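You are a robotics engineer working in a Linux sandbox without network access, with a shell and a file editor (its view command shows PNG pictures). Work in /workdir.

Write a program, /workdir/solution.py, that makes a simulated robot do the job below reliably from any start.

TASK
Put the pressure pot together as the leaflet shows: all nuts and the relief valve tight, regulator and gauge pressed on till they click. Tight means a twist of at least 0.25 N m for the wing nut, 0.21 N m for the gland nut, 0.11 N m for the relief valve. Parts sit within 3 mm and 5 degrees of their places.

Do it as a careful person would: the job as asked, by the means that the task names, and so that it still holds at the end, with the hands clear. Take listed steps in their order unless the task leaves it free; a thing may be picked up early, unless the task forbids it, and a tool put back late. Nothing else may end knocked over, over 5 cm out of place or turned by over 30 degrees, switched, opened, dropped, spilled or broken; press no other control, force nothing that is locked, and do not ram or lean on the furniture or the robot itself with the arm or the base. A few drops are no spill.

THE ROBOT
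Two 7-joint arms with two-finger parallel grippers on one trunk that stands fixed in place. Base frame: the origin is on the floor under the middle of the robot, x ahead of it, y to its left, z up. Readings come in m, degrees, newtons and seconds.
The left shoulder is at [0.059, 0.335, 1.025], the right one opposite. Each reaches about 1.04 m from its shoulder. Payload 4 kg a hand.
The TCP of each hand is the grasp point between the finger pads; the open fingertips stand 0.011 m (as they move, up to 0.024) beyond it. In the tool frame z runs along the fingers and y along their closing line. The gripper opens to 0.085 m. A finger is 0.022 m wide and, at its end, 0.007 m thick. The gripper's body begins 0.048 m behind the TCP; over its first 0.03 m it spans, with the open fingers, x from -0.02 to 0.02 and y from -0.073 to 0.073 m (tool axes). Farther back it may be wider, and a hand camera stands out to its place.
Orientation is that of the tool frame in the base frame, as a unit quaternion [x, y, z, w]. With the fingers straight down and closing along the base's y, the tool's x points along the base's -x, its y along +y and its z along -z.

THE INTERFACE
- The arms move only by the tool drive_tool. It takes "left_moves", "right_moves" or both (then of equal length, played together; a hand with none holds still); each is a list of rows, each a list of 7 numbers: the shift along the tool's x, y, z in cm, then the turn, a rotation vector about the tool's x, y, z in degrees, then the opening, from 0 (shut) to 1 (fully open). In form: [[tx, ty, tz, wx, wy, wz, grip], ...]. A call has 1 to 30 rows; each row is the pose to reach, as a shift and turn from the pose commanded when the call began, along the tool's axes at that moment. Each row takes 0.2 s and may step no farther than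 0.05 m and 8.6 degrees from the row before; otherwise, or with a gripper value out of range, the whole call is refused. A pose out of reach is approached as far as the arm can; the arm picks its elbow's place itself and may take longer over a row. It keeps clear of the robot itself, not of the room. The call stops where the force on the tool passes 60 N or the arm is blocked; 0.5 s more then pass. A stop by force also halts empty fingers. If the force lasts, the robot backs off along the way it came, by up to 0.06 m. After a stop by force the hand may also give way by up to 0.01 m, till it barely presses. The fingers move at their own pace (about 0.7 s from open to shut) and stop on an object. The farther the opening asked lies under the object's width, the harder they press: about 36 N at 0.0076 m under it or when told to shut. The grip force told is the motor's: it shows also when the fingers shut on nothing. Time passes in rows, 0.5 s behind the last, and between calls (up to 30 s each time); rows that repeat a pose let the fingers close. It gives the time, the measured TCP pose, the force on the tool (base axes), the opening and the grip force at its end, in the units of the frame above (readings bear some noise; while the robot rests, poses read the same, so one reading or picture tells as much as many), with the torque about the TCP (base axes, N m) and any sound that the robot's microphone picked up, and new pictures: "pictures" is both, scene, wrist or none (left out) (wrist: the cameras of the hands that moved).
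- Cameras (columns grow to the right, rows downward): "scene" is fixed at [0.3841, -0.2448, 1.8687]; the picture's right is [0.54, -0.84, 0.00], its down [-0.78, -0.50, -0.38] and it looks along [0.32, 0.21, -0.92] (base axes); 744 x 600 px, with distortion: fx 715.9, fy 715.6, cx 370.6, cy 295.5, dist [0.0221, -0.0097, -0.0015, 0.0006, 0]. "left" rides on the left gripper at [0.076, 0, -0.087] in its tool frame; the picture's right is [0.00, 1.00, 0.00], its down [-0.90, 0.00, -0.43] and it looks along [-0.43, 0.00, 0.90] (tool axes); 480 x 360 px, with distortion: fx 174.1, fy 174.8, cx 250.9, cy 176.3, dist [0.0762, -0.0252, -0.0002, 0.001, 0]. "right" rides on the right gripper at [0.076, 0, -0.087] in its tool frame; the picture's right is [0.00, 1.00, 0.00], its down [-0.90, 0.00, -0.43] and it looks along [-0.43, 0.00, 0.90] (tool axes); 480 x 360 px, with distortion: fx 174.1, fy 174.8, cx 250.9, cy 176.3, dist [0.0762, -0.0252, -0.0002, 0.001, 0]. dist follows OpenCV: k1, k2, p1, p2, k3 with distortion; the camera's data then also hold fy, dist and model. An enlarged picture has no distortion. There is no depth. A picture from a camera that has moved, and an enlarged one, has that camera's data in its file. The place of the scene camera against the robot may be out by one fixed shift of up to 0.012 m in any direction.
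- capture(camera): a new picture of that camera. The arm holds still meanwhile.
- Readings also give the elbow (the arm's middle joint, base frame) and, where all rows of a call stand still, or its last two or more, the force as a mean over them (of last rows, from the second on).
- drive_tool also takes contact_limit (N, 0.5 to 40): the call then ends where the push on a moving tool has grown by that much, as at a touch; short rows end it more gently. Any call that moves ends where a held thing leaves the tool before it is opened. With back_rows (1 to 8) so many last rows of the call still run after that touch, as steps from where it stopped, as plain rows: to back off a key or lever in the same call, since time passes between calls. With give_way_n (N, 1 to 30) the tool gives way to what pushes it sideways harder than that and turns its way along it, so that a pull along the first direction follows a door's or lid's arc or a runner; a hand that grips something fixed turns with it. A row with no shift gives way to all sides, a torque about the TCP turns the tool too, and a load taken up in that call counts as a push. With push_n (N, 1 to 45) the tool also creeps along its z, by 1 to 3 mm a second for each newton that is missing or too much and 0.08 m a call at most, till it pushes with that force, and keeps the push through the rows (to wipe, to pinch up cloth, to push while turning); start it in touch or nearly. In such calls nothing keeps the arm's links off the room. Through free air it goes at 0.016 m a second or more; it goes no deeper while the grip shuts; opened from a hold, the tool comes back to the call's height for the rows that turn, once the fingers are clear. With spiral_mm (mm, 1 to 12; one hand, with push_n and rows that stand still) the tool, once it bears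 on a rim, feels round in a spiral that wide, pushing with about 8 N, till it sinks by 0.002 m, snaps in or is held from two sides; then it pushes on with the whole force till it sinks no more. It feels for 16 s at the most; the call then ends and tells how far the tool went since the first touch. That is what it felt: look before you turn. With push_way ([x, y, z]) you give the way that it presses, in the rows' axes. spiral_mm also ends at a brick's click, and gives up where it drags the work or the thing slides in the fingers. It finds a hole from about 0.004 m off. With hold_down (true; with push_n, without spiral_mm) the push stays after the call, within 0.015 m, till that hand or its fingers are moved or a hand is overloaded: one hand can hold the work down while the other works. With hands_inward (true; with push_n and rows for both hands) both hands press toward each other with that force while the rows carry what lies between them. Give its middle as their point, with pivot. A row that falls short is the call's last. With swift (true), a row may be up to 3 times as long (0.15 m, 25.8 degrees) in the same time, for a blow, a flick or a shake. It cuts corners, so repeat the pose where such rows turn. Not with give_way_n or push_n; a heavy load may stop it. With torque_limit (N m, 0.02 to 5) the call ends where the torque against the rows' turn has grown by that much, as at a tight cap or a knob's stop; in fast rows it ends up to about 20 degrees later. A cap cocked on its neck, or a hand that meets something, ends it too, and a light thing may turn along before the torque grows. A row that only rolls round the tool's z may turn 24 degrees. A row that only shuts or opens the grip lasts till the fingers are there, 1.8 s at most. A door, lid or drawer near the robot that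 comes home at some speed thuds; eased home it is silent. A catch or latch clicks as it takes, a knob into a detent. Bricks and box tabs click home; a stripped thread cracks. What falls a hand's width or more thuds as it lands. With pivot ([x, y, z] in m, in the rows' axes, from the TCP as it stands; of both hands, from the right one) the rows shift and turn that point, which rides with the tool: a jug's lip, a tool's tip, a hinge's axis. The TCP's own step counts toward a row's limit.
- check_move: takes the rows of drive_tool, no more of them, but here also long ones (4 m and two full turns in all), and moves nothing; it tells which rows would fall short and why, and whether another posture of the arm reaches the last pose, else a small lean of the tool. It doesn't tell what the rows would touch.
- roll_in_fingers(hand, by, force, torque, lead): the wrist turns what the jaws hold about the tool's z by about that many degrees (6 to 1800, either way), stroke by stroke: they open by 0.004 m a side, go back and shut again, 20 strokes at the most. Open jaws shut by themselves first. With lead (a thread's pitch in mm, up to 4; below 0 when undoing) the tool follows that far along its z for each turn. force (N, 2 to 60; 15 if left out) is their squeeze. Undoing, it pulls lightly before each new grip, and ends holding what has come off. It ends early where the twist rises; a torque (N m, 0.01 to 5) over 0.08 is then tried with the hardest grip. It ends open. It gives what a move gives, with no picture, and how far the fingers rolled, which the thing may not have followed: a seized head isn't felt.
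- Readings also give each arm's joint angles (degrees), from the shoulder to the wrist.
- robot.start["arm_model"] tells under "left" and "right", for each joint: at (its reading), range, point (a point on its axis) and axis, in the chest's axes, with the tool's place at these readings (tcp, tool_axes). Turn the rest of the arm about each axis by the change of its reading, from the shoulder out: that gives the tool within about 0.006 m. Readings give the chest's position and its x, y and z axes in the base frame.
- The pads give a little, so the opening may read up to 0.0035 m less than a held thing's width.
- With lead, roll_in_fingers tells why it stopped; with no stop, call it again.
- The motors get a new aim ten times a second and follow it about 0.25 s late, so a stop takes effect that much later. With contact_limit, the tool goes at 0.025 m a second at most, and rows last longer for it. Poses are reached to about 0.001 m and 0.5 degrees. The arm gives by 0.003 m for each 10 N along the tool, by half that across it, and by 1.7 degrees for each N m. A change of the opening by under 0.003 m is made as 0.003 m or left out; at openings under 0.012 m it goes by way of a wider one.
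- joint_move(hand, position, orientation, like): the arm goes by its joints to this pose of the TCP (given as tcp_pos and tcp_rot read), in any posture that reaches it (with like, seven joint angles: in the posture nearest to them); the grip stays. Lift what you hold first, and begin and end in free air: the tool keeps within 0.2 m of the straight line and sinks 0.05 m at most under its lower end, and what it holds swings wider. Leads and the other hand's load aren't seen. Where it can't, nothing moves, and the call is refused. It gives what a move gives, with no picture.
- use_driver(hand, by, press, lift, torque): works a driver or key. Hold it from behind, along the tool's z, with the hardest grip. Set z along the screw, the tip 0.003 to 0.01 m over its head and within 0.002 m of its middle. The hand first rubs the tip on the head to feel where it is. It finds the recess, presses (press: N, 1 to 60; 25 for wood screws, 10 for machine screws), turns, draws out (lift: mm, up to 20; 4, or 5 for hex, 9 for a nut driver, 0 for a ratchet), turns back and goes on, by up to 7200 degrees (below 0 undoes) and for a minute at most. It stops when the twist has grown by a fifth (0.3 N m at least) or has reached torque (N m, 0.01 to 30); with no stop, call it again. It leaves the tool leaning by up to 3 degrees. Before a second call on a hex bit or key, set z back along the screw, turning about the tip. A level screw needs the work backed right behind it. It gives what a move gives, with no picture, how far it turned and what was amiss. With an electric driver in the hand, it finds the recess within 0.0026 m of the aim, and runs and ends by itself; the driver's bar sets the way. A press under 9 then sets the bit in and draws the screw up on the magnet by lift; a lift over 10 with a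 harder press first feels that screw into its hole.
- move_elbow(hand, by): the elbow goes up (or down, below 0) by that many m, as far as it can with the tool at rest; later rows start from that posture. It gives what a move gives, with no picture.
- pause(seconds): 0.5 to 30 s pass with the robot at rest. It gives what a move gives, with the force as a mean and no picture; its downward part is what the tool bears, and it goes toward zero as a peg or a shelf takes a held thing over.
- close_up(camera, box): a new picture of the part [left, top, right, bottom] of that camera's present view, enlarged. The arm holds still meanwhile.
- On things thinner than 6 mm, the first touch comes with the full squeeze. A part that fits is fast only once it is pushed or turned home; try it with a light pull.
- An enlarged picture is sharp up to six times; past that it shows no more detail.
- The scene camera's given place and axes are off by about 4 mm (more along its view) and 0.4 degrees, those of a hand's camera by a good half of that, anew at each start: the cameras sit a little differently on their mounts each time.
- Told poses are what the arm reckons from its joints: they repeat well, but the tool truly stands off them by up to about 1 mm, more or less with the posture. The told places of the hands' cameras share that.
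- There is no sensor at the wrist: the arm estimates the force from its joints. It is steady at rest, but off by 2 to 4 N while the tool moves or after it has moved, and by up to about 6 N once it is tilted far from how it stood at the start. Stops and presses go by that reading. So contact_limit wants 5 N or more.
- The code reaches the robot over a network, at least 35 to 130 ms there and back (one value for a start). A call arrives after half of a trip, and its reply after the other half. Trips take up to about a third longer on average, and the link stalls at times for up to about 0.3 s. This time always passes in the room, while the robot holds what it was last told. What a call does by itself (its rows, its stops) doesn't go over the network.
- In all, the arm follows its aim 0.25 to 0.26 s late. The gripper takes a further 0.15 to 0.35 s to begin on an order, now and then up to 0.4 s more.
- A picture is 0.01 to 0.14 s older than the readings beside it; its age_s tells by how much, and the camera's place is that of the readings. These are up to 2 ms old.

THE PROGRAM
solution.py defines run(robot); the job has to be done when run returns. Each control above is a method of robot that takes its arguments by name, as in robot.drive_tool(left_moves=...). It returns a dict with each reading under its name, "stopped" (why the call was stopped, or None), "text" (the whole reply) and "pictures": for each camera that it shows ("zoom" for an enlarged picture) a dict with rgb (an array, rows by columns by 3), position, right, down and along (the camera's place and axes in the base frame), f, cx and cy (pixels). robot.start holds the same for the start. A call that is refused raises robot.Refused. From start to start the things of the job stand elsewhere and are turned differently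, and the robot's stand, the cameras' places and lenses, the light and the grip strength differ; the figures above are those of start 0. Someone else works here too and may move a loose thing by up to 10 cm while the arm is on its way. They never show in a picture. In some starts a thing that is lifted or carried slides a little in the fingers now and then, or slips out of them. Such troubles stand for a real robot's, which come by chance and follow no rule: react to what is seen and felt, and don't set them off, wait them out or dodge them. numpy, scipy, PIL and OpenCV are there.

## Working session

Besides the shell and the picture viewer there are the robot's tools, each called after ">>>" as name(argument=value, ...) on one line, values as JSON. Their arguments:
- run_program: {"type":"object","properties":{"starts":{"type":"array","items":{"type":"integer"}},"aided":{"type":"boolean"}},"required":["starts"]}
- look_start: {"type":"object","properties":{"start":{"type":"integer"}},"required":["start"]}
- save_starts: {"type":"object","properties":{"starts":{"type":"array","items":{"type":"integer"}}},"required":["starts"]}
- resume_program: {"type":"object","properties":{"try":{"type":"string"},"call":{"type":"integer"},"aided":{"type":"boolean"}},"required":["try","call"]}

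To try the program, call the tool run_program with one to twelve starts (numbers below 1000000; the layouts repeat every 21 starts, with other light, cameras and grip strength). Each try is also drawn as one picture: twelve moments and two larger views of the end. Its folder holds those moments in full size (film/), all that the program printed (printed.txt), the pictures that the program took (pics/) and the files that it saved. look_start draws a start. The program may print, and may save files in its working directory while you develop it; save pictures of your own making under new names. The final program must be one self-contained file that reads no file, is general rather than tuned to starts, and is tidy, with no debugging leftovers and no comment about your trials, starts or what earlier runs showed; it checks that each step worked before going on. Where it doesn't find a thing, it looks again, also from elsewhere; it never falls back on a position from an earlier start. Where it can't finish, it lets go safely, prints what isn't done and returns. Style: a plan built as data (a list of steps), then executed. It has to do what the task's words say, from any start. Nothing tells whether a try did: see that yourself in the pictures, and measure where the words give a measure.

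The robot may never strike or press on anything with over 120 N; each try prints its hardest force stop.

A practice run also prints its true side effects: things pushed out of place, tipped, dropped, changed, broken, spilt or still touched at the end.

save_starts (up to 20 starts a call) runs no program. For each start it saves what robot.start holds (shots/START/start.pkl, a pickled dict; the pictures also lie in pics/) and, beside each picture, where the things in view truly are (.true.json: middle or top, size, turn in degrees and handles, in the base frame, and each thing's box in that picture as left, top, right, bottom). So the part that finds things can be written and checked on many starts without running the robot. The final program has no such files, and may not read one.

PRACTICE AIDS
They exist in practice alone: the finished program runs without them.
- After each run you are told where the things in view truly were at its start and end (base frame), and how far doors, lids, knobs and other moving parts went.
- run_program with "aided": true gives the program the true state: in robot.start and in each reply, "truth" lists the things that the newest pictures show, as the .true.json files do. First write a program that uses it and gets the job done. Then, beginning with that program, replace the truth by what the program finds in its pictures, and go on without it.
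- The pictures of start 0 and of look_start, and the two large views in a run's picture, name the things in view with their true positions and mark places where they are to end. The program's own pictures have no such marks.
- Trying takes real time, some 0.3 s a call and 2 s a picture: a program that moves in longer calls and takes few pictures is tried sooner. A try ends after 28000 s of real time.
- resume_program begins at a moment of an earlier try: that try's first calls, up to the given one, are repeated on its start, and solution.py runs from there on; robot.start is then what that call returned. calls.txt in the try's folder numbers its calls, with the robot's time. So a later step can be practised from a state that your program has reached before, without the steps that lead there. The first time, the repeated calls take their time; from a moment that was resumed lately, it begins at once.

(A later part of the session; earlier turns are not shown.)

```bash
cd /workdir && cat src/40_hand* src/50_plan* src/60_bench*
```

```text
# ---------------------------------------------------------------- the hands

SHOULDERS = {"left": np.array([0.059, 0.335, 1.025]), "right": np.array([0.059, -0.335, 1.025])}
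WRIST, ARM = 0.3095, 0.733            # from the TCP back to the wrist; from the shoulder to the wrist at most
FULL = 0.085
POINTING_DOWN = np.diag([-1.0, 1.0, -1.0])
FINGERTIPS = np.array([0.011, 0.0075, 0.0])      # a corner of the shut fingers' tips
AROUND = np.array([toward(a) for a in range(0, 360, 30)])
CAMERA = Pose((0.076, 0, -0.087), [[0, -0.902, -0.431], [1, 0, 0], [0, -0.431, 0.902]])


def tool_axes(yaw, lean=0.0):
    """Fingers down, the camera trailing the heading `yaw`; with `lean` they point ahead along it."""
    return turn(UP, yaw) @ turn((0, 1, 0), -lean) @ POINTING_DOWN


def tip_length(gap):
    """How far the fingertips stand beyond the TCP."""
    return np.sqrt(0.0568 ** 2 - (gap / 2 - 0.00535) ** 2) - 0.032


def hand_boxes(gap):
    """The hand as boxes (low corner, high corner) in the tool's frame."""
    g, t = gap / 2 / MM, tip_length(gap) / MM
    wide = 66 + g / 4.5
    side = [(-11, g, t - 38, 11, g + 7.5, t), (-11, g, t - 40, 11, g + 14, t - 6),
            (-15, g, t - 56, 15, g + 31, t - 40), (-19, 0, t - 72, 19, (g + 31 + wide) / 2, t - 56),
            (-20, 0, -95, 20, wide, t - 72)]
    boxes = side + [(x0, -y1, z0, x1, -y0, z1) for x0, y0, z0, x1, y1, z1 in side]
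    boxes += [(-38, -38, -260, 38, 38, -99), (-55, -17, -122, -30, 17, -82), (64, -15, -117, 99, 15, -82),
              (35, -47, -175, 80, 47, -130)]
    return np.array(boxes).reshape(-1, 2, 3) * MM


@lru_cache
def hand_points(gap):
    """Points all over the hand, in the tool's frame."""
    points = []
    for low, high in hand_boxes(gap):
        pitch = 0.007 if high[2] > -0.09 else 0.016
        grid = np.stack(np.meshgrid(*[np.linspace(a, b, 2 + int((b - a) / pitch)) for a, b in zip(low, high)]), -1)
        grid = grid.reshape(-1, 3)
        points.append(grid[np.any(np.isclose(grid, low) | np.isclose(grid, high), 1)])
    return np.vstack(points)


def behind_boxes(boxes, points, eye):
    ray = eye - points
    ray = np.where(np.abs(ray) < 1e-9, 1e-9, ray)
    a, b = (boxes[:, None, 0] - points) / ray, (boxes[:, None, 1] - points) / ray
    return np.any(np.maximum(np.minimum(a, b).max(2), 0) < np.minimum(np.maximum(a, b).min(2), 1), 0)


def reach_left(side, tool):
    """How much farther the arm could stretch at this pose."""
    return ARM - np.linalg.norm(tool((0, 0, -WRIST)) - SHOULDERS[side])


def swing_and_twist(R):
    """Splits tool axes into a lean (rotation vector) and the heading before it."""
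    axis = np.cross(-UP, R[:, 2])
    swing = unit(axis) * np.arctan2(np.linalg.norm(axis), -R[2, 2])
    return swing, heading(-(Rotation.from_rotvec(-swing).as_matrix() @ R)[:, 0])


def bearing(side, point):
    return heading(point - SHOULDERS[side])


def spin(side, tool):
    """The wrist's roll, 0 to 360. Its last joint ends near 0, where the camera faces the shoulder."""
    return (swing_and_twist(tool.R)[1] - bearing(side, tool((0, 0, -WRIST)))) % 360


def spin_left(side, tool):
    """How far the wrist could roll on, the shorter way, in degrees."""
    return 152 - abs(spin(side, tool) - 180)


def outline(shape, pose, margin=0.0):
    """Points round a part, for a picture to take in."""
    return pose(np.vstack([AROUND * (r + margin) + [x, y, z] for x, y, r, z0, z1 in shape.solids for z in (z0, z1)]))


class Trouble(Exception):
    """A step didn't go as it should."""


@dataclass
class Load:
    part: "Part"
    pose: Pose           # in the tool's frame
    gap: float           # of the fingers as they took it
    quality: float = 0   # of its last sighting in the fingers


class Hand:
    def __init__(self, robot, side):
        self.robot, self.side = robot, side
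        self.reply = robot.start
        self.opening = FULL
        self.aim, self.landings = self.pose, 3      # where the present command brings the tool
        self.at_rest, self.landed = True, False
        self.lens = robot.start["pictures"][side]
        self.camera = self.pose.inverse() @ place_of_camera(self.lens)
        self.mount = np.zeros(6)
        self.load = None

    def read(self, name):
        return np.array(self.reply[f"{self.side}_{name}"])

    @property
    def pose(self):
        return Pose(self.read("tcp_pos"), Rotation.from_quat(self.read("tcp_rot")).as_matrix())

    @property
    def gap(self):
        return float(self.read("finger_gap"))

    @property
    def heard_click(self):
        return bool(re.search(r"heard:.*(snap|click)", self.reply["text"]))

    @property
    def lost_load(self):
        return self.load is not None and self.gap < self.opening + 0.8 * MM

    def drive(self, poses, held=False, **options):
        """One call through these poses of the tool; True if nothing stopped it. A tool that is `held`
        by the work stands off its command, so its readings then say nothing about that."""
        rows = [[*(100 * step.p), *Rotation.from_matrix(step.R).as_rotvec(degrees=True), self.opening / FULL]
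                for step in (self.aim.inverse() @ pose for pose in poses)]
        try:
            self.reply = self.robot.drive_tool(**{f"{self.side}_moves": np.array(rows).tolist()}, **options)
        except self.robot.Refused as refusal:
            raise Trouble(f"a move was refused: {refusal}") from refusal
        going = not self.reply["stopped"]
        self.at_rest, self.landed = False, going and not held
        self.aim, self.landings = (poses[-1], self.landings) if going else (self.pose, 0)
        if self.landed and self.astray:
            self.rest()
        return going

    @property
    def astray(self):
        off = self.aim.inverse() @ self.pose
        return np.linalg.norm(off.p) > 1.6 * MM or Rotation.from_matrix(off.R).magnitude() > 0.012

    def rest(self):
        """Lets the arm come to rest, and learns from where it lands what its command amounts to."""
        if not self.at_rest:
            self.reply, self.at_rest = self.robot.pause(seconds=0.5), True
            if self.landed:
                self.landings = 1 if self.astray else min(self.landings + 1, 4)
                off = self.aim.inverse() @ self.pose
                self.aim @= Pose(off.p / self.landings,
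                                 Rotation.from_rotvec(Rotation.from_matrix(off.R).as_rotvec() / self.landings).as_matrix())

    def path(self, goal, pace):
        """Poses on the straight way to `goal`, rolling the way round that the wrist allows."""
        start = self.aim
        (swing0, yaw0), (swing1, yaw1) = swing_and_twist(start.R), swing_and_twist(goal.R)
        spin0 = 180 + self.read("joint angles")[6] * (1 if self.side == "right" else -1)
        spin0 += wrap(spin(self.side, start) - spin0)
        roll = wrap(yaw1 - yaw0)
        if abs(roll) > 12:
            roll += 360 * round((spin(self.side, goal) - spin0 - roll) / 360)
        angle = abs(roll) + np.degrees(np.linalg.norm(swing1 - swing0))
        rows = max(np.linalg.norm(goal.p - start.p) / pace, angle / 8)
        t = np.linspace(0, 1, int(np.ceil(max(rows, 1))) + 1)[1:]
        if rows > 2:
            t = np.r_[t[0] / 3, t[:-1], 1 - t[0] / 3, 1]
        return [Pose(start.p + s * (goal.p - start.p),
                     Rotation.from_rotvec(swing0 + s * (swing1 - swing0)).as_matrix() @ tool_axes(yaw0 + s * roll))
                for s in t]

    def follow(self, poses, **options):
        return all(self.drive(poses[i:i + 21], **options) for i in range(0, len(poses), 21))

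    def move(self, goal, pace=0.035, **options):
        """Goes straight to `goal`, `pace` m a row; True if nothing stopped it."""
        return self.follow(self.path(goal, pace), **options)

    def go(self, goal, pace=0.035):
        """A move through free air."""
        if not self.move(goal, pace):
            self.check_hold()
            raise Trouble("the hand was stopped on its way")

    def check_hold(self):
        if self.lost_load:
            raise Trouble(f"the {self.load.part.kind} slipped out of the fingers")

    def shift(self, by, **options):
        return self.move(self.aim.shifted(by), **options)

    def set_fingers(self, opening):
        self.opening = min(opening, FULL)
        self.drive([self.aim], held=True)

    def touch(self, goal, force=7):
        """Feels its way to `goal`, and eases off where something holds it up."""
        if self.drive(self.path(goal, 0.035), held=True, contact_limit=force) and self.pose.p[2] > goal.p[2] + 1.5 * MM:
            self.drive([goal.at_height(self.pose.p[2] - 0.5 * MM)], held=True)

    def twist(self, axis, degrees, pitch=0.0, **options):
        """Turns clockwise about an upright axis, sinking along a thread of that pitch. Gives how far it came."""
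        start = self.aim
        poses = [start.swung(turn(UP, -angle), axis).shifted(-UP * pitch * angle / 360)
                 for angle in np.linspace(0, degrees, int(np.ceil(abs(degrees) / 8)) + 1)[1:]]
        return degrees if self.drive(poses, held=True, **options) else (start.yaw - self.aim.yaw + 20) % 360 - 20

    def cover(self, with_load):
        """A test for what the fingers and their load now hide."""
        back, load = self.pose.inverse(), self.load if with_load else None
        boxes = hand_boxes(self.gap)[:10] + np.array([-1, 1])[:, None] * 1.2 * MM

        def hidden(points, eye):
            points, eye = back(points), back(eye)
            covered = behind_boxes(boxes, points, eye)
            if load:
                inside = load.pose.inverse()
                covered |= behind(load.part.shape.solids, inside(points), inside(eye), 1.5 * MM)
            return covered
        return hidden

    def look(self, points, others, past_load=True):
        """An enlarged picture that takes in these points. `others` tests for what other things hide."""
        self.rest()
        camera, fingers = self.pose @ self.camera, self.cover(past_load)
        q = camera.inverse()(points)
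        size = np.array(self.lens["rgb"].shape[1::-1])
        uv = np.clip(q[:, :2] / np.maximum(q[:, 2:], 0.01) * self.lens["f"] + [self.lens["cx"], self.lens["cy"]], 0, size)
        half = size / 2 * np.clip(np.max((np.ptp(uv, axis=0) + 12) / size), 1 / 6, 0.98)
        middle = np.clip((uv.min(0) + uv.max(0)) / 2, half, size - half)
        box = [int(round(c)) for c in (*(middle - half), *(middle + half))]
        picture = self.robot.close_up(camera=self.side, box=box)["pictures"]["zoom"]
        return View(picture, camera, self.mount, lambda at, eye: fingers(at, eye) | others(at, eye))

# ---------------------------------------------------------------- the plan

@dataclass(frozen=True)
class Grip:
    """How a part is taken. Lengths are in mm."""
    width: float                 # between the pads
    tips: float                  # the fingertips' height above the part's underside
    room: float = 5              # beside each pad on the way down
    squeeze: float = 99          # how far under its width the fingers are told to go
    wall: float = 0              # the radius of the wall, for a ring or a cup that is taken by it
    yaws: tuple = None           # the tool's headings on the part that suit; any if None
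    leans: tuple = (0, 10, 20, 30, 40, 50)
    pegged: bool = False         # whether it waits on a peg, and is better set down on the bare bench


@dataclass(frozen=True)
class Thread:
    pitch: float                 # mm
    stroke: float                # degrees
    swing: float                 # mm: how wide the fingers open to go back
    free: float                  # the turns that it takes at least
    most: float                  # and at most, till it is tight
    winged: bool = False         # once it is tight, wings force the fingers apart; else the fingers slip on it


@dataclass(frozen=True)
class Step:
    """One part to fit. Lengths are in mm in the pot's frame, heights those of the part's underside."""
    kind: str
    way: str                     # the Job method that fits it
    at: tuple                    # where it sits
    mouth: float                 # the height at which it meets what guides it
    short: float = 0             # how far above its seat it is let go, or comes to rest by itself
    keyed: bool = False          # whether it has to face as the pot does
    thread: Thread = None


GRIPS = {
    "liner": Grip(3, 73, room=12, wall=60),
    "gasket": Grip(10.5, -1, room=7, squeeze=6, wall=71),
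    "lid": Grip(26, 8),
    "washer": Grip(22, -1.5, squeeze=4),
    "wing nut": Grip(17, 3.5, yaws=(90, 270), leans=(0,)),
    "tube": Grip(12, 130, room=7),
    "gland nut": Grip(31, 4, leans=(0,), pegged=True),
    "valve": Grip(20, 12, leans=(0,), pegged=True),
    "regulator": Grip(30, 22, yaws=(60, 75, 90, 105, 120, 240, 255, 270, 285, 300), pegged=True),
    "gauge": Grip(41, 22, pegged=True),
}
WING_THREAD = Thread(pitch=1.25, stroke=180, swing=46, free=6.0, most=8.2, winged=True)
GLAND_THREAD = Thread(pitch=1.5, stroke=180, swing=38, free=2.75, most=4.4)
VALVE_THREAD = Thread(pitch=1.5, stroke=90, swing=26, free=3.75, most=5.3)
SAFE_TWIST = 0.45                # N m: more than any thread needs
SEATED = 3.2 * MM                # a part that is seen no higher than this over its seat is down on it

PLAN = [
    Step("liner", "drop_in", (0, 0, 5), mouth=102, short=25),
    Step("gasket", "lay_round", (0, 0, 100), mouth=104, short=2.8),
    Step("lid", "set_down", (0, 0, LID_SEAT), mouth=125.5, keyed=True),
    *[Step("washer", "drop_in", (*at, 110), mouth=125.5, short=2.5) for at in STUDS],
    *[Step("wing nut", "screw_on", (*at, 113.6), mouth=125.5, short=8.6, thread=WING_THREAD) for at in STUDS],
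    Step("tube", "set_down", (0, 0, 16), mouth=138),
    Step("gland nut", "screw_on", (0, 0, 131), mouth=168, short=4.6, thread=GLAND_THREAD),
    Step("valve", "screw_on", (*VALVE_PORT, 118), mouth=127.5, short=6, thread=VALVE_THREAD),
    Step("gauge", "press_on", (*GAUGE_PORT, 118), mouth=131, short=2, keyed=True),
    Step("regulator", "press_on", (*REGULATOR_PORT, 118), mouth=131, short=2, keyed=True),
]


# ---------------------------------------------------------------- what stands on the bench

FRONT = 0.495                                        # the bench's edge
LEVELS = {"pot": (0,), "closed pot": (0,), "liner": (0,), "lid": (0,), "gasket": (12, 0), "washer": (16, 8, 0)}
ON_BOARD = (8, 0)                                    # mm over the bench at which the parts can rest


@dataclass(eq=False)
class Part:
    kind: str
    pose: Pose = None            # where it was last seen
    missing: bool = True         # whether it has to be looked for
    home: Pose = None            # where it stood at first
    seat: Pose = None            # where it sits in the pot's frame, once it is fitted

    @property
    def shape(self):
        return SHAPES[self.kind]

    @property
    def big(self):
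        return self.shape.radius > 0.05

    @property
    def levels(self):
        return BENCH + np.array(LEVELS.get(self.kind, ON_BOARD)) * MM


def cylinders(shape, pose):
    """Upright cylinders (x, y, r, z0, z1) that hold a part at that pose."""
    x, y, r, z0, z1 = shape.solids.T
    low, high = pose(np.column_stack([x, y, z0])), pose(np.column_stack([x, y, z1]))
    rim = r * np.sin(np.radians(pose.tilt))
    return np.column_stack([(low + high)[:, :2] / 2, r + np.hypot(*(high - low)[:, :2].T) / 2,
                            np.minimum(low[:, 2], high[:, 2]) - rim, np.maximum(low[:, 2], high[:, 2]) + rim])


def clearance(points, obstacles):
    """The least distance from these points to upright cylinders; below 0 inside."""
    middle = points.mean(0)
    near = np.hypot(*(obstacles[:, :2] - middle[:2]).T) - obstacles[:, 2] < np.ptp(points[:, :2], axis=0).max() + 0.03
    if not near.any():
        return 0.03
    x, y, r, z0, z1 = obstacles[near].T[:, :, None]
    side = np.hypot(points[:, 0] - x, points[:, 1] - y) - r
    ends = np.maximum(z0 - points[:, 2], points[:, 2] - z1)
    return float(min(0.03, np.where((side > 0) & (ends > 0), np.hypot(side, ends), np.maximum(side, ends)).min()))


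def grasp_on(grip, yaw, lean, side=1):
    """The tool's pose in the frame of a part that it grips."""
    R = tool_axes(yaw, lean)
    depth = 7.0 if lean else 2.0                     # of the pad's point that comes to lie on the part's axis
    height = grip.tips + 11 * np.sin(np.radians(abs(lean))) + depth * np.cos(np.radians(lean))
    return Pose((UP * height + R[:, 1] * side * grip.wall) * MM - R[:, 2] * (tip_length(grip.width * MM) - depth * MM), R)


class Bench:
    """Where the things are, and where the hands have room among them."""

    def __init__(self):
        self.pot = Part("pot")
        self.parts = [Part(step.kind) for step in PLAN]
        self.stands = np.zeros((0, 5))               # what holds the tube
        self.boards = np.zeros((0, 5))               # what the other parts wait on

    def note_homes(self):
        for part in self.parts:
            part.home = part.pose
        self.stands = np.array([[*part.home.p[:2], 0.035, 0, BENCH + 0.045] for part in self.parts if part.kind == "tube"])
        self.boards = np.array([[*part.home.p[:2], part.shape.radius + 0.035, 0, BENCH + 0.022]
                                for part in self.parts if part.levels[0] > BENCH])

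    def place_of(self, part):
        return self.pot.pose @ part.seat if part.seat else part.pose

    def solids(self, *but, sure=False):
        """All things but these, as upright cylinders; if `sure`, only those whose place is known."""
        things = [part for part in [self.pot] + self.parts if part not in but and self.place_of(part)
                  and not (sure and (self.pot if part.seat else part).missing)]
        return np.vstack([np.zeros((0, 5))] + [cylinders(part.shape, self.place_of(part)) for part in things])

    def obstacles(self, but=None):
        """Everything but one part, as cylinders that reach down to the bench."""
        return np.vstack([self.stands, self.solids(but)]) * [1, 1, 1, 0, 1]

    def cover(self, *but):
        """A test for what all things but these hide."""
        solids = self.solids(*but, sure=True)
        return lambda points, eye: behind(solids, points + 2.5 * MM * unit(eye - points), eye, 0.5 * MM)

    def viewer(self, part):
        """A test for the share of a part that shows to the camera of a tool."""
        hidden = self.cover(part)
        points = self.place_of(part)(AROUND * part.shape.radius + UP * part.shape.height / 2)
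        return lambda tool: 1 - hidden(points, (tool @ CAMERA).p).mean()

    def vantage(self, side, part, tool, overhead):
        """That pose of a tool, rolled no more than it takes to see the part well, if asked from `overhead`."""
        shows = self.viewer(part)
        tools = [tool] + [tool.spun(roll) for roll in (45, -45, 90, -90, 135, -135, 180)]
        if overhead:
            tools = [tool.shifted((self.place_of(part).p - (tool @ CAMERA).p) * [1, 1, 0]) for tool in tools]
            tools = [tool.at_height(max(tool.p[2], self.safe_height(tool, tool))) for tool in tools]
        return max(tools, key=lambda tool: min(shows(tool), 0.9) * (min(spin_left(side, tool), reach_left(side, tool)) > 0))

    def free_spot(self, side):
        """A place on the bare bench that this hand reaches."""
        taken = np.vstack([self.obstacles(), self.boards])
        spots = [np.array([x, y, BENCH]) for x in np.arange(FRONT + 0.06, 0.8, 0.01) for y in np.arange(-0.5, 0.5, 0.01)]
        return max(spots, key=lambda spot: min(
            (np.hypot(*(taken[:, :2] - spot[:2]).T) - taken[:, 2] - 0.5 * (taken[:, 4] - BENCH)).min(),
            0.07, 5 * reach_left(side, Pose(spot + UP * 0.22, POINTING_DOWN))) - 0.03 * flat(spot - self.pot.pose.p))

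    def room_round(self, points, but):
        """How far these points keep from the other things on their way down."""
        obstacles = self.obstacles(but)
        return clearance(points, obstacles[obstacles[:, 4] > points[:, 2].min() + 0.5 * MM])

    def room_for(self, tool, gap, but):
        return self.room_round(tool(hand_points(gap)), but)

    def safe_height(self, start, goal, load=None):
        """The TCP's height at which the hand and its load clear all things between two poses."""
        below, around = 0.03, 0.105
        if load:
            shape = load.part.shape
            below = max(below, *(end.p[2] - cylinders(shape, end @ load.pose)[:, 3].min() for end in (start, goal)))
            around = max(around, flat(goal.R @ load.pose.p) + shape.radius + 0.02)
        things = self.obstacles(load and load.part)
        way = start.p[:2] + np.linspace(0, 1, 20)[:, None] * (goal.p - start.p)[:2]
        near = np.linalg.norm(way[:, None] - things[:, :2], axis=2).min(0) < things[:, 2] + around
        return max([BENCH + 0.045, *things[near, 4]]) + below + (0.03 if load and load.part.big else 0.018)

    def relief(self, but, margin):
        """The height of all things but one, grown by a margin all round, as a function of points."""
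        def cell(points):
            return np.clip(np.rint((points[..., :2] + (0, 1)) / 0.004), 0, 499).astype(int)
        heights = np.full((500, 500), BENCH, np.float32)
        for thing in sorted(np.vstack([self.obstacles(but), self.boards]), key=lambda thing: thing[4]):
            cv2.circle(heights, cell(thing)[::-1].tolist(), int((thing[2] + margin) / 0.004) + 1, float(thing[4]), -1)
        return lambda points: heights[tuple(cell(points).T)] + margin

    def way_in(self, hand, goal):
        """Where, beside the pot and well away from the bench's edge, a hand can bring its load
        while keeping it low; None if that isn't lower than `goal`."""
        load, pot = hand.load, self.pot.pose.p
        relief = self.relief(load.part, 0.022 if load.part.big else 0.012)
        body = np.vstack([hand_points(round(load.gap, 3))[::2], outline(load.part.shape, load.pose)])
        way, options = np.sign(hand.aim(load.pose.p)[1] - pot[1]), [(goal.p[2], None)]
        for azimuth, distance in product((40, 55, 70, 90), (0.125, 0.15, 0.175)):
            spot = pot + toward(way * azimuth) * (distance + load.part.shape.radius)
            via = goal.shifted(spot - goal(load.pose.p)).at_height(goal.p[2])
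            if min(reach_left(hand.side, via), spin_left(hand.side, via)) > 0 and spot[0] < 0.76:
                passing = (tool.at_height(0)(body) for tool in [hand.aim] + hand.path(via.at_height(hand.aim.p[2]), 0.02))
                z = max(hand.aim.p[2], *((relief(points) - points[:, 2]).max() for points in passing))
                options.append((z + 0.1 * distance + 0.3 * max(FRONT + 0.19 - spot[0], 0), via.at_height(z)))
        return min(options, key=lambda option: option[0])[1]

    def spot_margin(self, spot, wanted):
        """How well the pot would stand there: in reach of upright hands, and clear of the other things."""
        pot = Pose(spot, self.pot.pose.R)
        way = self.pot.pose.p + np.linspace(0.25, 1, 7)[:, None] * (spot - self.pot.pose.p)
        margins = [spot[0] - FRONT - 0.06]
        for step, part in zip(PLAN, self.parts):
            if not part.seat and part.pose:
                room = part.shape.radius + (0.095 if part.shape.height > 0.08 else 0.07)
                room = max(room, 0.118 if step.thread or part is wanted else 0.1)
                margins.append(np.hypot(*(way - part.pose.p)[:, :2].T).min() - room)
            if not part.seat and part.pose and step.thread:
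                tools = [Pose(p, POINTING_DOWN) for p in (pot(np.array([*step.at[:2], step.mouth + 50]) * MM), part.pose.p + UP * 0.15)]
                margins.append(max(min(reach_left(side, tool) for tool in tools) for side in SHOULDERS))
        return min(margins)

    def best_spot(self, wanted=None):
        """The place for the pot that leaves most to spare, above all round a `wanted` part."""
        spots = [np.array([x, y, BENCH]) for x in np.arange(FRONT + 0.06, 0.66, 0.005) for y in np.arange(-0.12, 0.12, 0.004)]
        return max(spots, key=lambda spot: min(self.spot_margin(spot, wanted), 0.02) - 0.05 * abs(spot[1]) + 0.01 * spot[0])

    def ease(self, side, load, goal):
        """How well a hand can set its load down at that pose."""
        tool = goal @ load.pose.inverse()
        room = self.room_for(tool, round(load.gap + 0.012, 3), load.part)
        margin = min(reach_left(side, tool.shifted(UP * 0.08)), spin_left(side, tool) * MM, room, 0.006)
        return margin - 1e-5 * abs(spin(side, tool) - 180)

    def best_seat(self, step, side, load):
        """The pose at its seat (in the pot's frame) that suits the hand best, and the room that leaves."""
        grip, thread, options = GRIPS[step.kind], step.thread, []
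        half = thread.stroke / 2 if thread else 0
        gap = (thread.swing if thread else grip.width + 7) * MM
        for yaw in (0,) if step.keyed else range(0, 360, 15):
            seat = Pose.upright(np.array(step.at) * MM, yaw)
            tool = self.pot.pose @ seat @ load.pose.inverse()
            high = tool.shifted(UP * (step.mouth - step.at[2] + 30) * MM)
            margin = min(reach_left(side, high), (spin_left(side, tool) - half) * MM)
            if margin > 0:
                low = tool.shifted(UP * (0 if thread else step.short) * MM)
                margin = min(margin, *(self.room_for(low.turned(turn(UP, a)), gap, load.part)
                                       for a in np.linspace(-half, half, 1 + int(half / 15))))
            options.append((min(margin, 0.006) - 1e-5 * abs(spin(side, tool) - 180), margin, seat.turned(turn(UP, half))))
        return max(options, key=lambda option: option[0])[1:]

    def best_grasp(self, step, part, failed):
        """The room left by the best way to take and fit a part, that hand, and its pose on the part.
        It shuns the tool axes that `failed`."""
        grip, shows, options = GRIPS[step.kind], self.viewer(part), []
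        leans = sorted({sign * lean for lean in grip.leans for sign in (1, -1)})
        for side, yaw, lean, wall in product(SHOULDERS, grip.yaws or range(0, 360, 15), leans, (1, -1) if grip.wall else (1,)):
            load = Load(part, grasp_on(grip, yaw, lean, wall).inverse(), grip.width * MM)
            tool = part.pose @ load.pose.inverse()
            high = tool.at_height(self.safe_height(tool.at_height(0).shifted(self.pot.pose.p - tool.p), tool, load))
            reach = min(reach_left(side, high), reach_left(side, tool))
            if reach > 0.002 and spin_left(side, tool) > 0:
                cost = abs(lean) + 0.3 * max(lean, 0) + 0.03 * abs(spin(side, tool) - 180) - 100 * min(reach, 0.02) \
                    + 60 * flat(part.pose.p - SHOULDERS[side]) - 25 * shows(tool) \
                    + 25 * sum(int(abs(along) > 0.85) + int(along > 0.85) for along in (R[:, 1] @ tool.R[:, 1] for R in failed))
                options.append((cost, side, load))
        best = (-1.0, None, None)
        for _, side, load in sorted(options, key=lambda option: option[0]):
            grasp = load.pose.inverse()
            margin = self.room_for(part.pose @ grasp, (grip.width + 2 * grip.room) * MM, part)
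            if margin > best[0]:
                margin = min(margin, self.best_seat(step, side, load)[0])
            if margin > best[0] + 0.5 * MM:
                best = margin, side, grasp
            if margin > (0.5 if step.thread else 4) * MM:
                break
        top = outline(part.shape, part.pose.shifted(UP * 0.05))
        return min(best[0], self.room_round(top, part)), *best[1:]
```

```bash
cd /workdir && cat src/70_crew*
```

```text
# ---------------------------------------------------------------- moving about and looking

CLEAR = 0.42             # the quality from which a sighting is believed


class Lost(Trouble):
    """A thing isn't where it was."""

    def __init__(self, part):
        super().__init__(f"the {part.kind} isn't where it was")
        part.missing = True


class Crew:
    """The two hands over the bench."""

    def __init__(self, robot):
        self.hands = {side: Hand(robot, side) for side in SHOULDERS}
        self.bench = Bench()
        self.pot = self.bench.pot
        self.doubts = []                             # (kind, position) of what a closer look didn't bear out

    def travel(self, hand, goal, pace=0.04, z=None):
        """Up (to the height `z`, or well over all things), across and down to `goal`."""
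        z = z or self.bench.safe_height(hand.aim, goal, hand.load)
        for station in [end.at_height(z) for end in (hand.aim, goal) if end.p[2] < z - 3 * MM] + [goal]:
            hand.go(station, pace)

    def carry(self, hand, goal):
        """Takes a load low over the bench, and lifts it to `goal` only beside the pot."""
        via = self.bench.way_in(hand, goal)
        if via:
            self.travel(hand, via, pace=0.03, z=via.p[2])
        self.travel(hand, goal, pace=0.03)

    def park(self, hand):
        rest = Pose((0.36, np.copysign(0.43, SHOULDERS[hand.side][1]), 1.03), tool_axes(180))
        if flat(hand.aim.p - rest.p) > 0.02:
            self.travel(hand, rest.at_height(max(rest.p[2], self.bench.safe_height(hand.aim, rest, hand.load))))

    def take_turn(self, hand):
        """Brings the other hand out of the way."""
        for other in self.hands.values():
            if other is not hand:
                self.park(other)

    def free_hand(self, point):
        return min(self.hands.values(), key=lambda hand: (hand.load is not None, flat(point - SHOULDERS[hand.side])))

    def look(self, hand, points, *subjects):
        """An enlarged picture of these things."""
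        return hand.look(points, self.bench.cover(*subjects))

    @staticmethod
    def locate(view, part, radius, swing):
        """A standing part within `radius` and `swing` degrees of how it stood."""
        score, position = scan(view, part.shape, part.pose.p, radius)[0]
        guess = find_yaw(view, part.shape, Pose(position, part.pose.R), swing)
        seen = fit([view], part.shape, guess, (0.02, 0.02, 0.004, 0, 0, 0.1), reach=(6 if part.big else 3) * MM)
        return seen if score > 0.3 else Sighting(seen.pose, 0.0)

    def sight(self, hand, part, radius, swing=180):
        """Measures anew where a part stands. Gives the picture."""
        view = self.look(hand, outline(part.shape, part.pose, radius), part)
        seen = self.locate(view, part, radius, swing)
        if seen.quality < CLEAR:
            raise Lost(part)
        if part is self.pot:
            seen = fit([view], part.shape, seen.pose.at_height(BENCH), (0.02, 0.02, 0, 0, 0, 0.1))
        part.pose = seen.pose
        return view

    def hover(self, hand, point, height, lean=0.0):
        """Puts the hand over a point, its camera on the far side."""
        R = tool_axes(bearing(hand.side, point) + 180, -lean)
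        self.travel(hand, Pose(point + UP * height - R[:, 0] * 0.02, R))

    # ------------------------------------------------------------ searching

    def candidates(self, hand, parts, middle, radius):
        """Where parts like these may stand within a square: (score, kind, pose, the camera's place)."""
        kinds = {part.kind: part for part in parts}.values()
        corners = np.array([(x, y, 0) for x in (1, -1) for y in (1, -1)])
        reach = radius + max(part.shape.radius for part in kinds)
        view = self.look(hand, np.vstack([middle + corners * reach + UP * z for z in (0, 0.06)]), *parts)
        found = []
        for part in kinds:
            level = middle + UP * (max(part.levels[0], BENCH + 0.008 * (not part.big)) - BENCH)
            spots = [spot for corner in corners
                     for spot in scan(view, part.shape, level + corner * radius / 2, radius / 2 + 2 * MM, count=3)]
            for score, position in sorted(spots, key=lambda spot: -spot[0])[:8]:
                if score > 0.35:
                    shape = part.shape if part.big else part.shape.plain
                    seen = fit([view], shape, find_yaw(view, shape, Pose(position)), (0.005, 0.005, 0.004, 0, 0, 0.1))
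                    found.append((score * seen.quality, part.kind, seen.pose, view.eye))
        return found

    def assign(self, found):
        """Gives the missing parts the best places that no other thing explains."""
        def trust(candidate):
            score, kind, pose, _ = candidate
            return score * 0.55 ** sum(kind == k and flat(pose.p - p) < 0.01 for k, p in self.doubts)
        for _, kind, pose, eye in sorted((c for c in found if trust(c) > 0.3), key=trust, reverse=True):
            part = next((part for part in self.missing if part.kind == kind), None)
            if part:
                top = pose.p + UP * part.shape.height
                beyond = eye + (top - eye) * (eye[2] - BENCH) / (eye[2] - top[2])
                if not behind(self.bench.solids(sure=True), beyond[None], eye, 3 * MM)[0]:
                    level = part.levels[np.argmin(np.abs(part.levels - pose.p[2]))]
                    along = (level - pose.p[2]) / (top[2] - eye[2]) * (top - eye)
                    part.pose, part.missing = pose.shifted(along), False

    def raise_camera(self, hand, eye):
        """Puts a hand's camera there, looking straight down."""
        R = tool_axes(180, -25.5)
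        hand.opening = FULL
        self.travel(hand, Pose(eye - R @ CAMERA.p, R), pace=0.045)

    def survey(self, parts, ahead, aside):
        """Looks over the whole bench from one pair of places."""
        found = []
        big, small = [part for part in parts if part.big], [part for part in parts if not part.big]
        for hand in self.hands.values():
            if hand.load is None:
                way = np.sign(SHOULDERS[hand.side][1])
                self.raise_camera(hand, np.array([ahead, way * aside, BENCH + 0.43]))
                if big:
                    found += self.candidates(hand, big, np.array([0.75, way * 0.24, BENCH]), 0.29)
                for x, y in product((0.615, 0.865), (0.14, 0.42)) if small else ():
                    found += self.candidates(hand, small, np.array([x, way * y, BENCH]), 0.14)
        return found

    @property
    def missing(self):
        return [part for part in [self.pot] + self.bench.parts if part.missing]

    def search(self):
        """Finds the missing parts: first near their last place, then all over the bench from several sides."""
        for part in self.missing:
            if part.pose:
                last = part.pose.at_height(BENCH).p
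                hand = self.free_hand(last)
                self.take_turn(hand)
                self.raise_camera(hand, np.array([np.clip(last[0] - 0.1, 0.5, 0.7), last[1], BENCH + 0.38]))
                self.assign(self.candidates(hand, [part], last, 0.125))
                if not part.missing and flat(part.pose.p - last) < 0.004:
                    self.doubts.append((part.kind, last))
        for ahead, aside in ((0.55, 0.24), (0.66, 0.36), (0.5, 0.16)):
            if self.missing:
                for hand in self.hands.values():
                    if hand.load or abs(hand.aim.p[1]) < 0.15 or hand.aim.p[1] * SHOULDERS[hand.side][1] < 0:
                        self.park(hand)
                self.assign(self.survey(self.missing, ahead, aside))
        if self.missing:
            raise Trouble("can't find the " + ", ".join(part.kind for part in self.missing))

    def measure_pot(self, hand):
        self.take_turn(hand)
        hand.opening = FULL
        self.hover(hand, self.pot.pose.p, 0.24, lean=10 + 120 * max(flat(self.pot.pose.p - SHOULDERS[hand.side]) - 0.62, 0))
        self.sight(hand, self.pot, 0.025)

    def check_pot(self, hand, points=None):
        """Measures the pot, which may have been nudged, in a picture of it or of these points. Gives the picture."""
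        pot = self.pot
        view = self.look(hand, outline(pot.shape, pot.pose, 0.005) if points is None else points, pot)
        seen = max((fit([view], pot.shape, guess, (0.003, 0.003, 0.0002, 0, 0, 0.02), reach=4 * MM)
                    for guess in (pot.pose, find_yaw(view, pot.shape, pot.pose, 10))), key=lambda seen: seen.quality)
        if seen.quality < CLEAR:
            raise Lost(pot)
        pot.pose = seen.pose
        return view

    def calibrate(self, hand):
        """Finds how the hand's camera really sits, from views of the pot all round."""
        self.take_turn(hand)
        shape, views = self.pot.shape, []
        hand.opening = FULL
        for roll, height in ((180, 0.08), (275, 0.032), (180, 0.032), (85, 0.032)):
            tool = Pose(self.pot.pose.p + UP * (shape.height + height), tool_axes(bearing(hand.side, self.pot.pose.p) + roll))
            if views:
                hand.move(tool)
            else:
                self.travel(hand, tool)
            views.append(self.look(hand, outline(shape, self.pot.pose, 0.01), self.pot))
        guess = self.locate(views[0], self.pot, 0.015, 20).pose.at_height(BENCH)
        seen = fit(views, shape, guess, (0.02, 0.02, 0, 0, 0, 0.1), reach=8 * MM, mount_play=(0.003,) * 3 + (0.005,) * 3)
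        if seen.quality < 0.55:
            raise Lost(self.pot)
        hand.mount, self.pot.pose = views[0].mount, seen.pose

    def check_load(self, hand):
        """Measures how the part lies in the fingers."""
        load, part, shape = hand.load, hand.load.part, hand.load.part.shape
        view = hand.look(outline(shape, hand.pose @ load.pose, 0.012), self.bench.cover(), past_load=False)
        hand.check_hold()
        tool = hand.pose
        was = tool @ load.pose
        spun = find_yaw(view, shape, was, 20 if load.quality else 0)
        axes = np.column_stack([np.cross(tool.R[:, 1], was.R[:, 2]), tool.R[:, 1], was.R[:, 2]])

        def best(guesses, play, **options):
            def trust(seen):
                return seen.quality - 0.003 * degrees_between(seen.pose.R[:, 2], was.R[:, 2]) - 3 * np.linalg.norm(seen.pose.p - was.p)
            return max((fit([view], shape, guess, play, axes, **options) for guess in guesses), key=trust)
        asides = (0,) if load.quality else (0, 1.2, -1.2)
        seen = best([spun.shifted(tool.R[:, 1] * y * MM) for y in asides], (0.001, 0.002, 0.0001, 0.003, 0.003, 0.02))
        steady = seen.quality > max(0.7 * load.quality, CLEAR)
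        if steady and not load.quality:
            load.pose, load.quality = tool.inverse() @ seen.pose, seen.quality
        elif steady and np.linalg.norm(seen.pose.p - was.p) < 0.6 * MM:
            twisted = wrap((was.inverse() @ seen.pose).yaw)
            load.pose = load.pose.spun(twisted if abs(twisted) > 1.2 else 0)
        else:
            sags = (0, 5, -5, 10, -10) if GRIPS[part.kind].wall else (0,)
            seen = best([seen.pose] + [spun.swung(turn(axes[:, 1], swing) @ turn(axes[:, 0], sag), tool.p).shifted(-UP * slide)
                                       for slide in (0, 0.005) for swing in (0, 5, -5, 12, -12) for sag in sags],
                        (0.003, 0.002, 0.004, 0.1 if len(sags) > 1 else 0.02, 0.1, 0.05), reach=4 * MM)
            if seen.quality < CLEAR:
                raise Trouble(f"the {part.kind} can't be made out in the fingers")
            load.pose, load.quality = tool.inverse() @ seen.pose, seen.quality
            slid = np.linalg.norm(seen.pose.p - was.p) > 1.2 * MM or degrees_between(seen.pose.R[:, 2], was.R[:, 2]) > 3
            if slid and shape.radius + shape.height < 0.08 and not part.big:
                raise Trouble(f"the {part.kind} slid in the fingers")
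```

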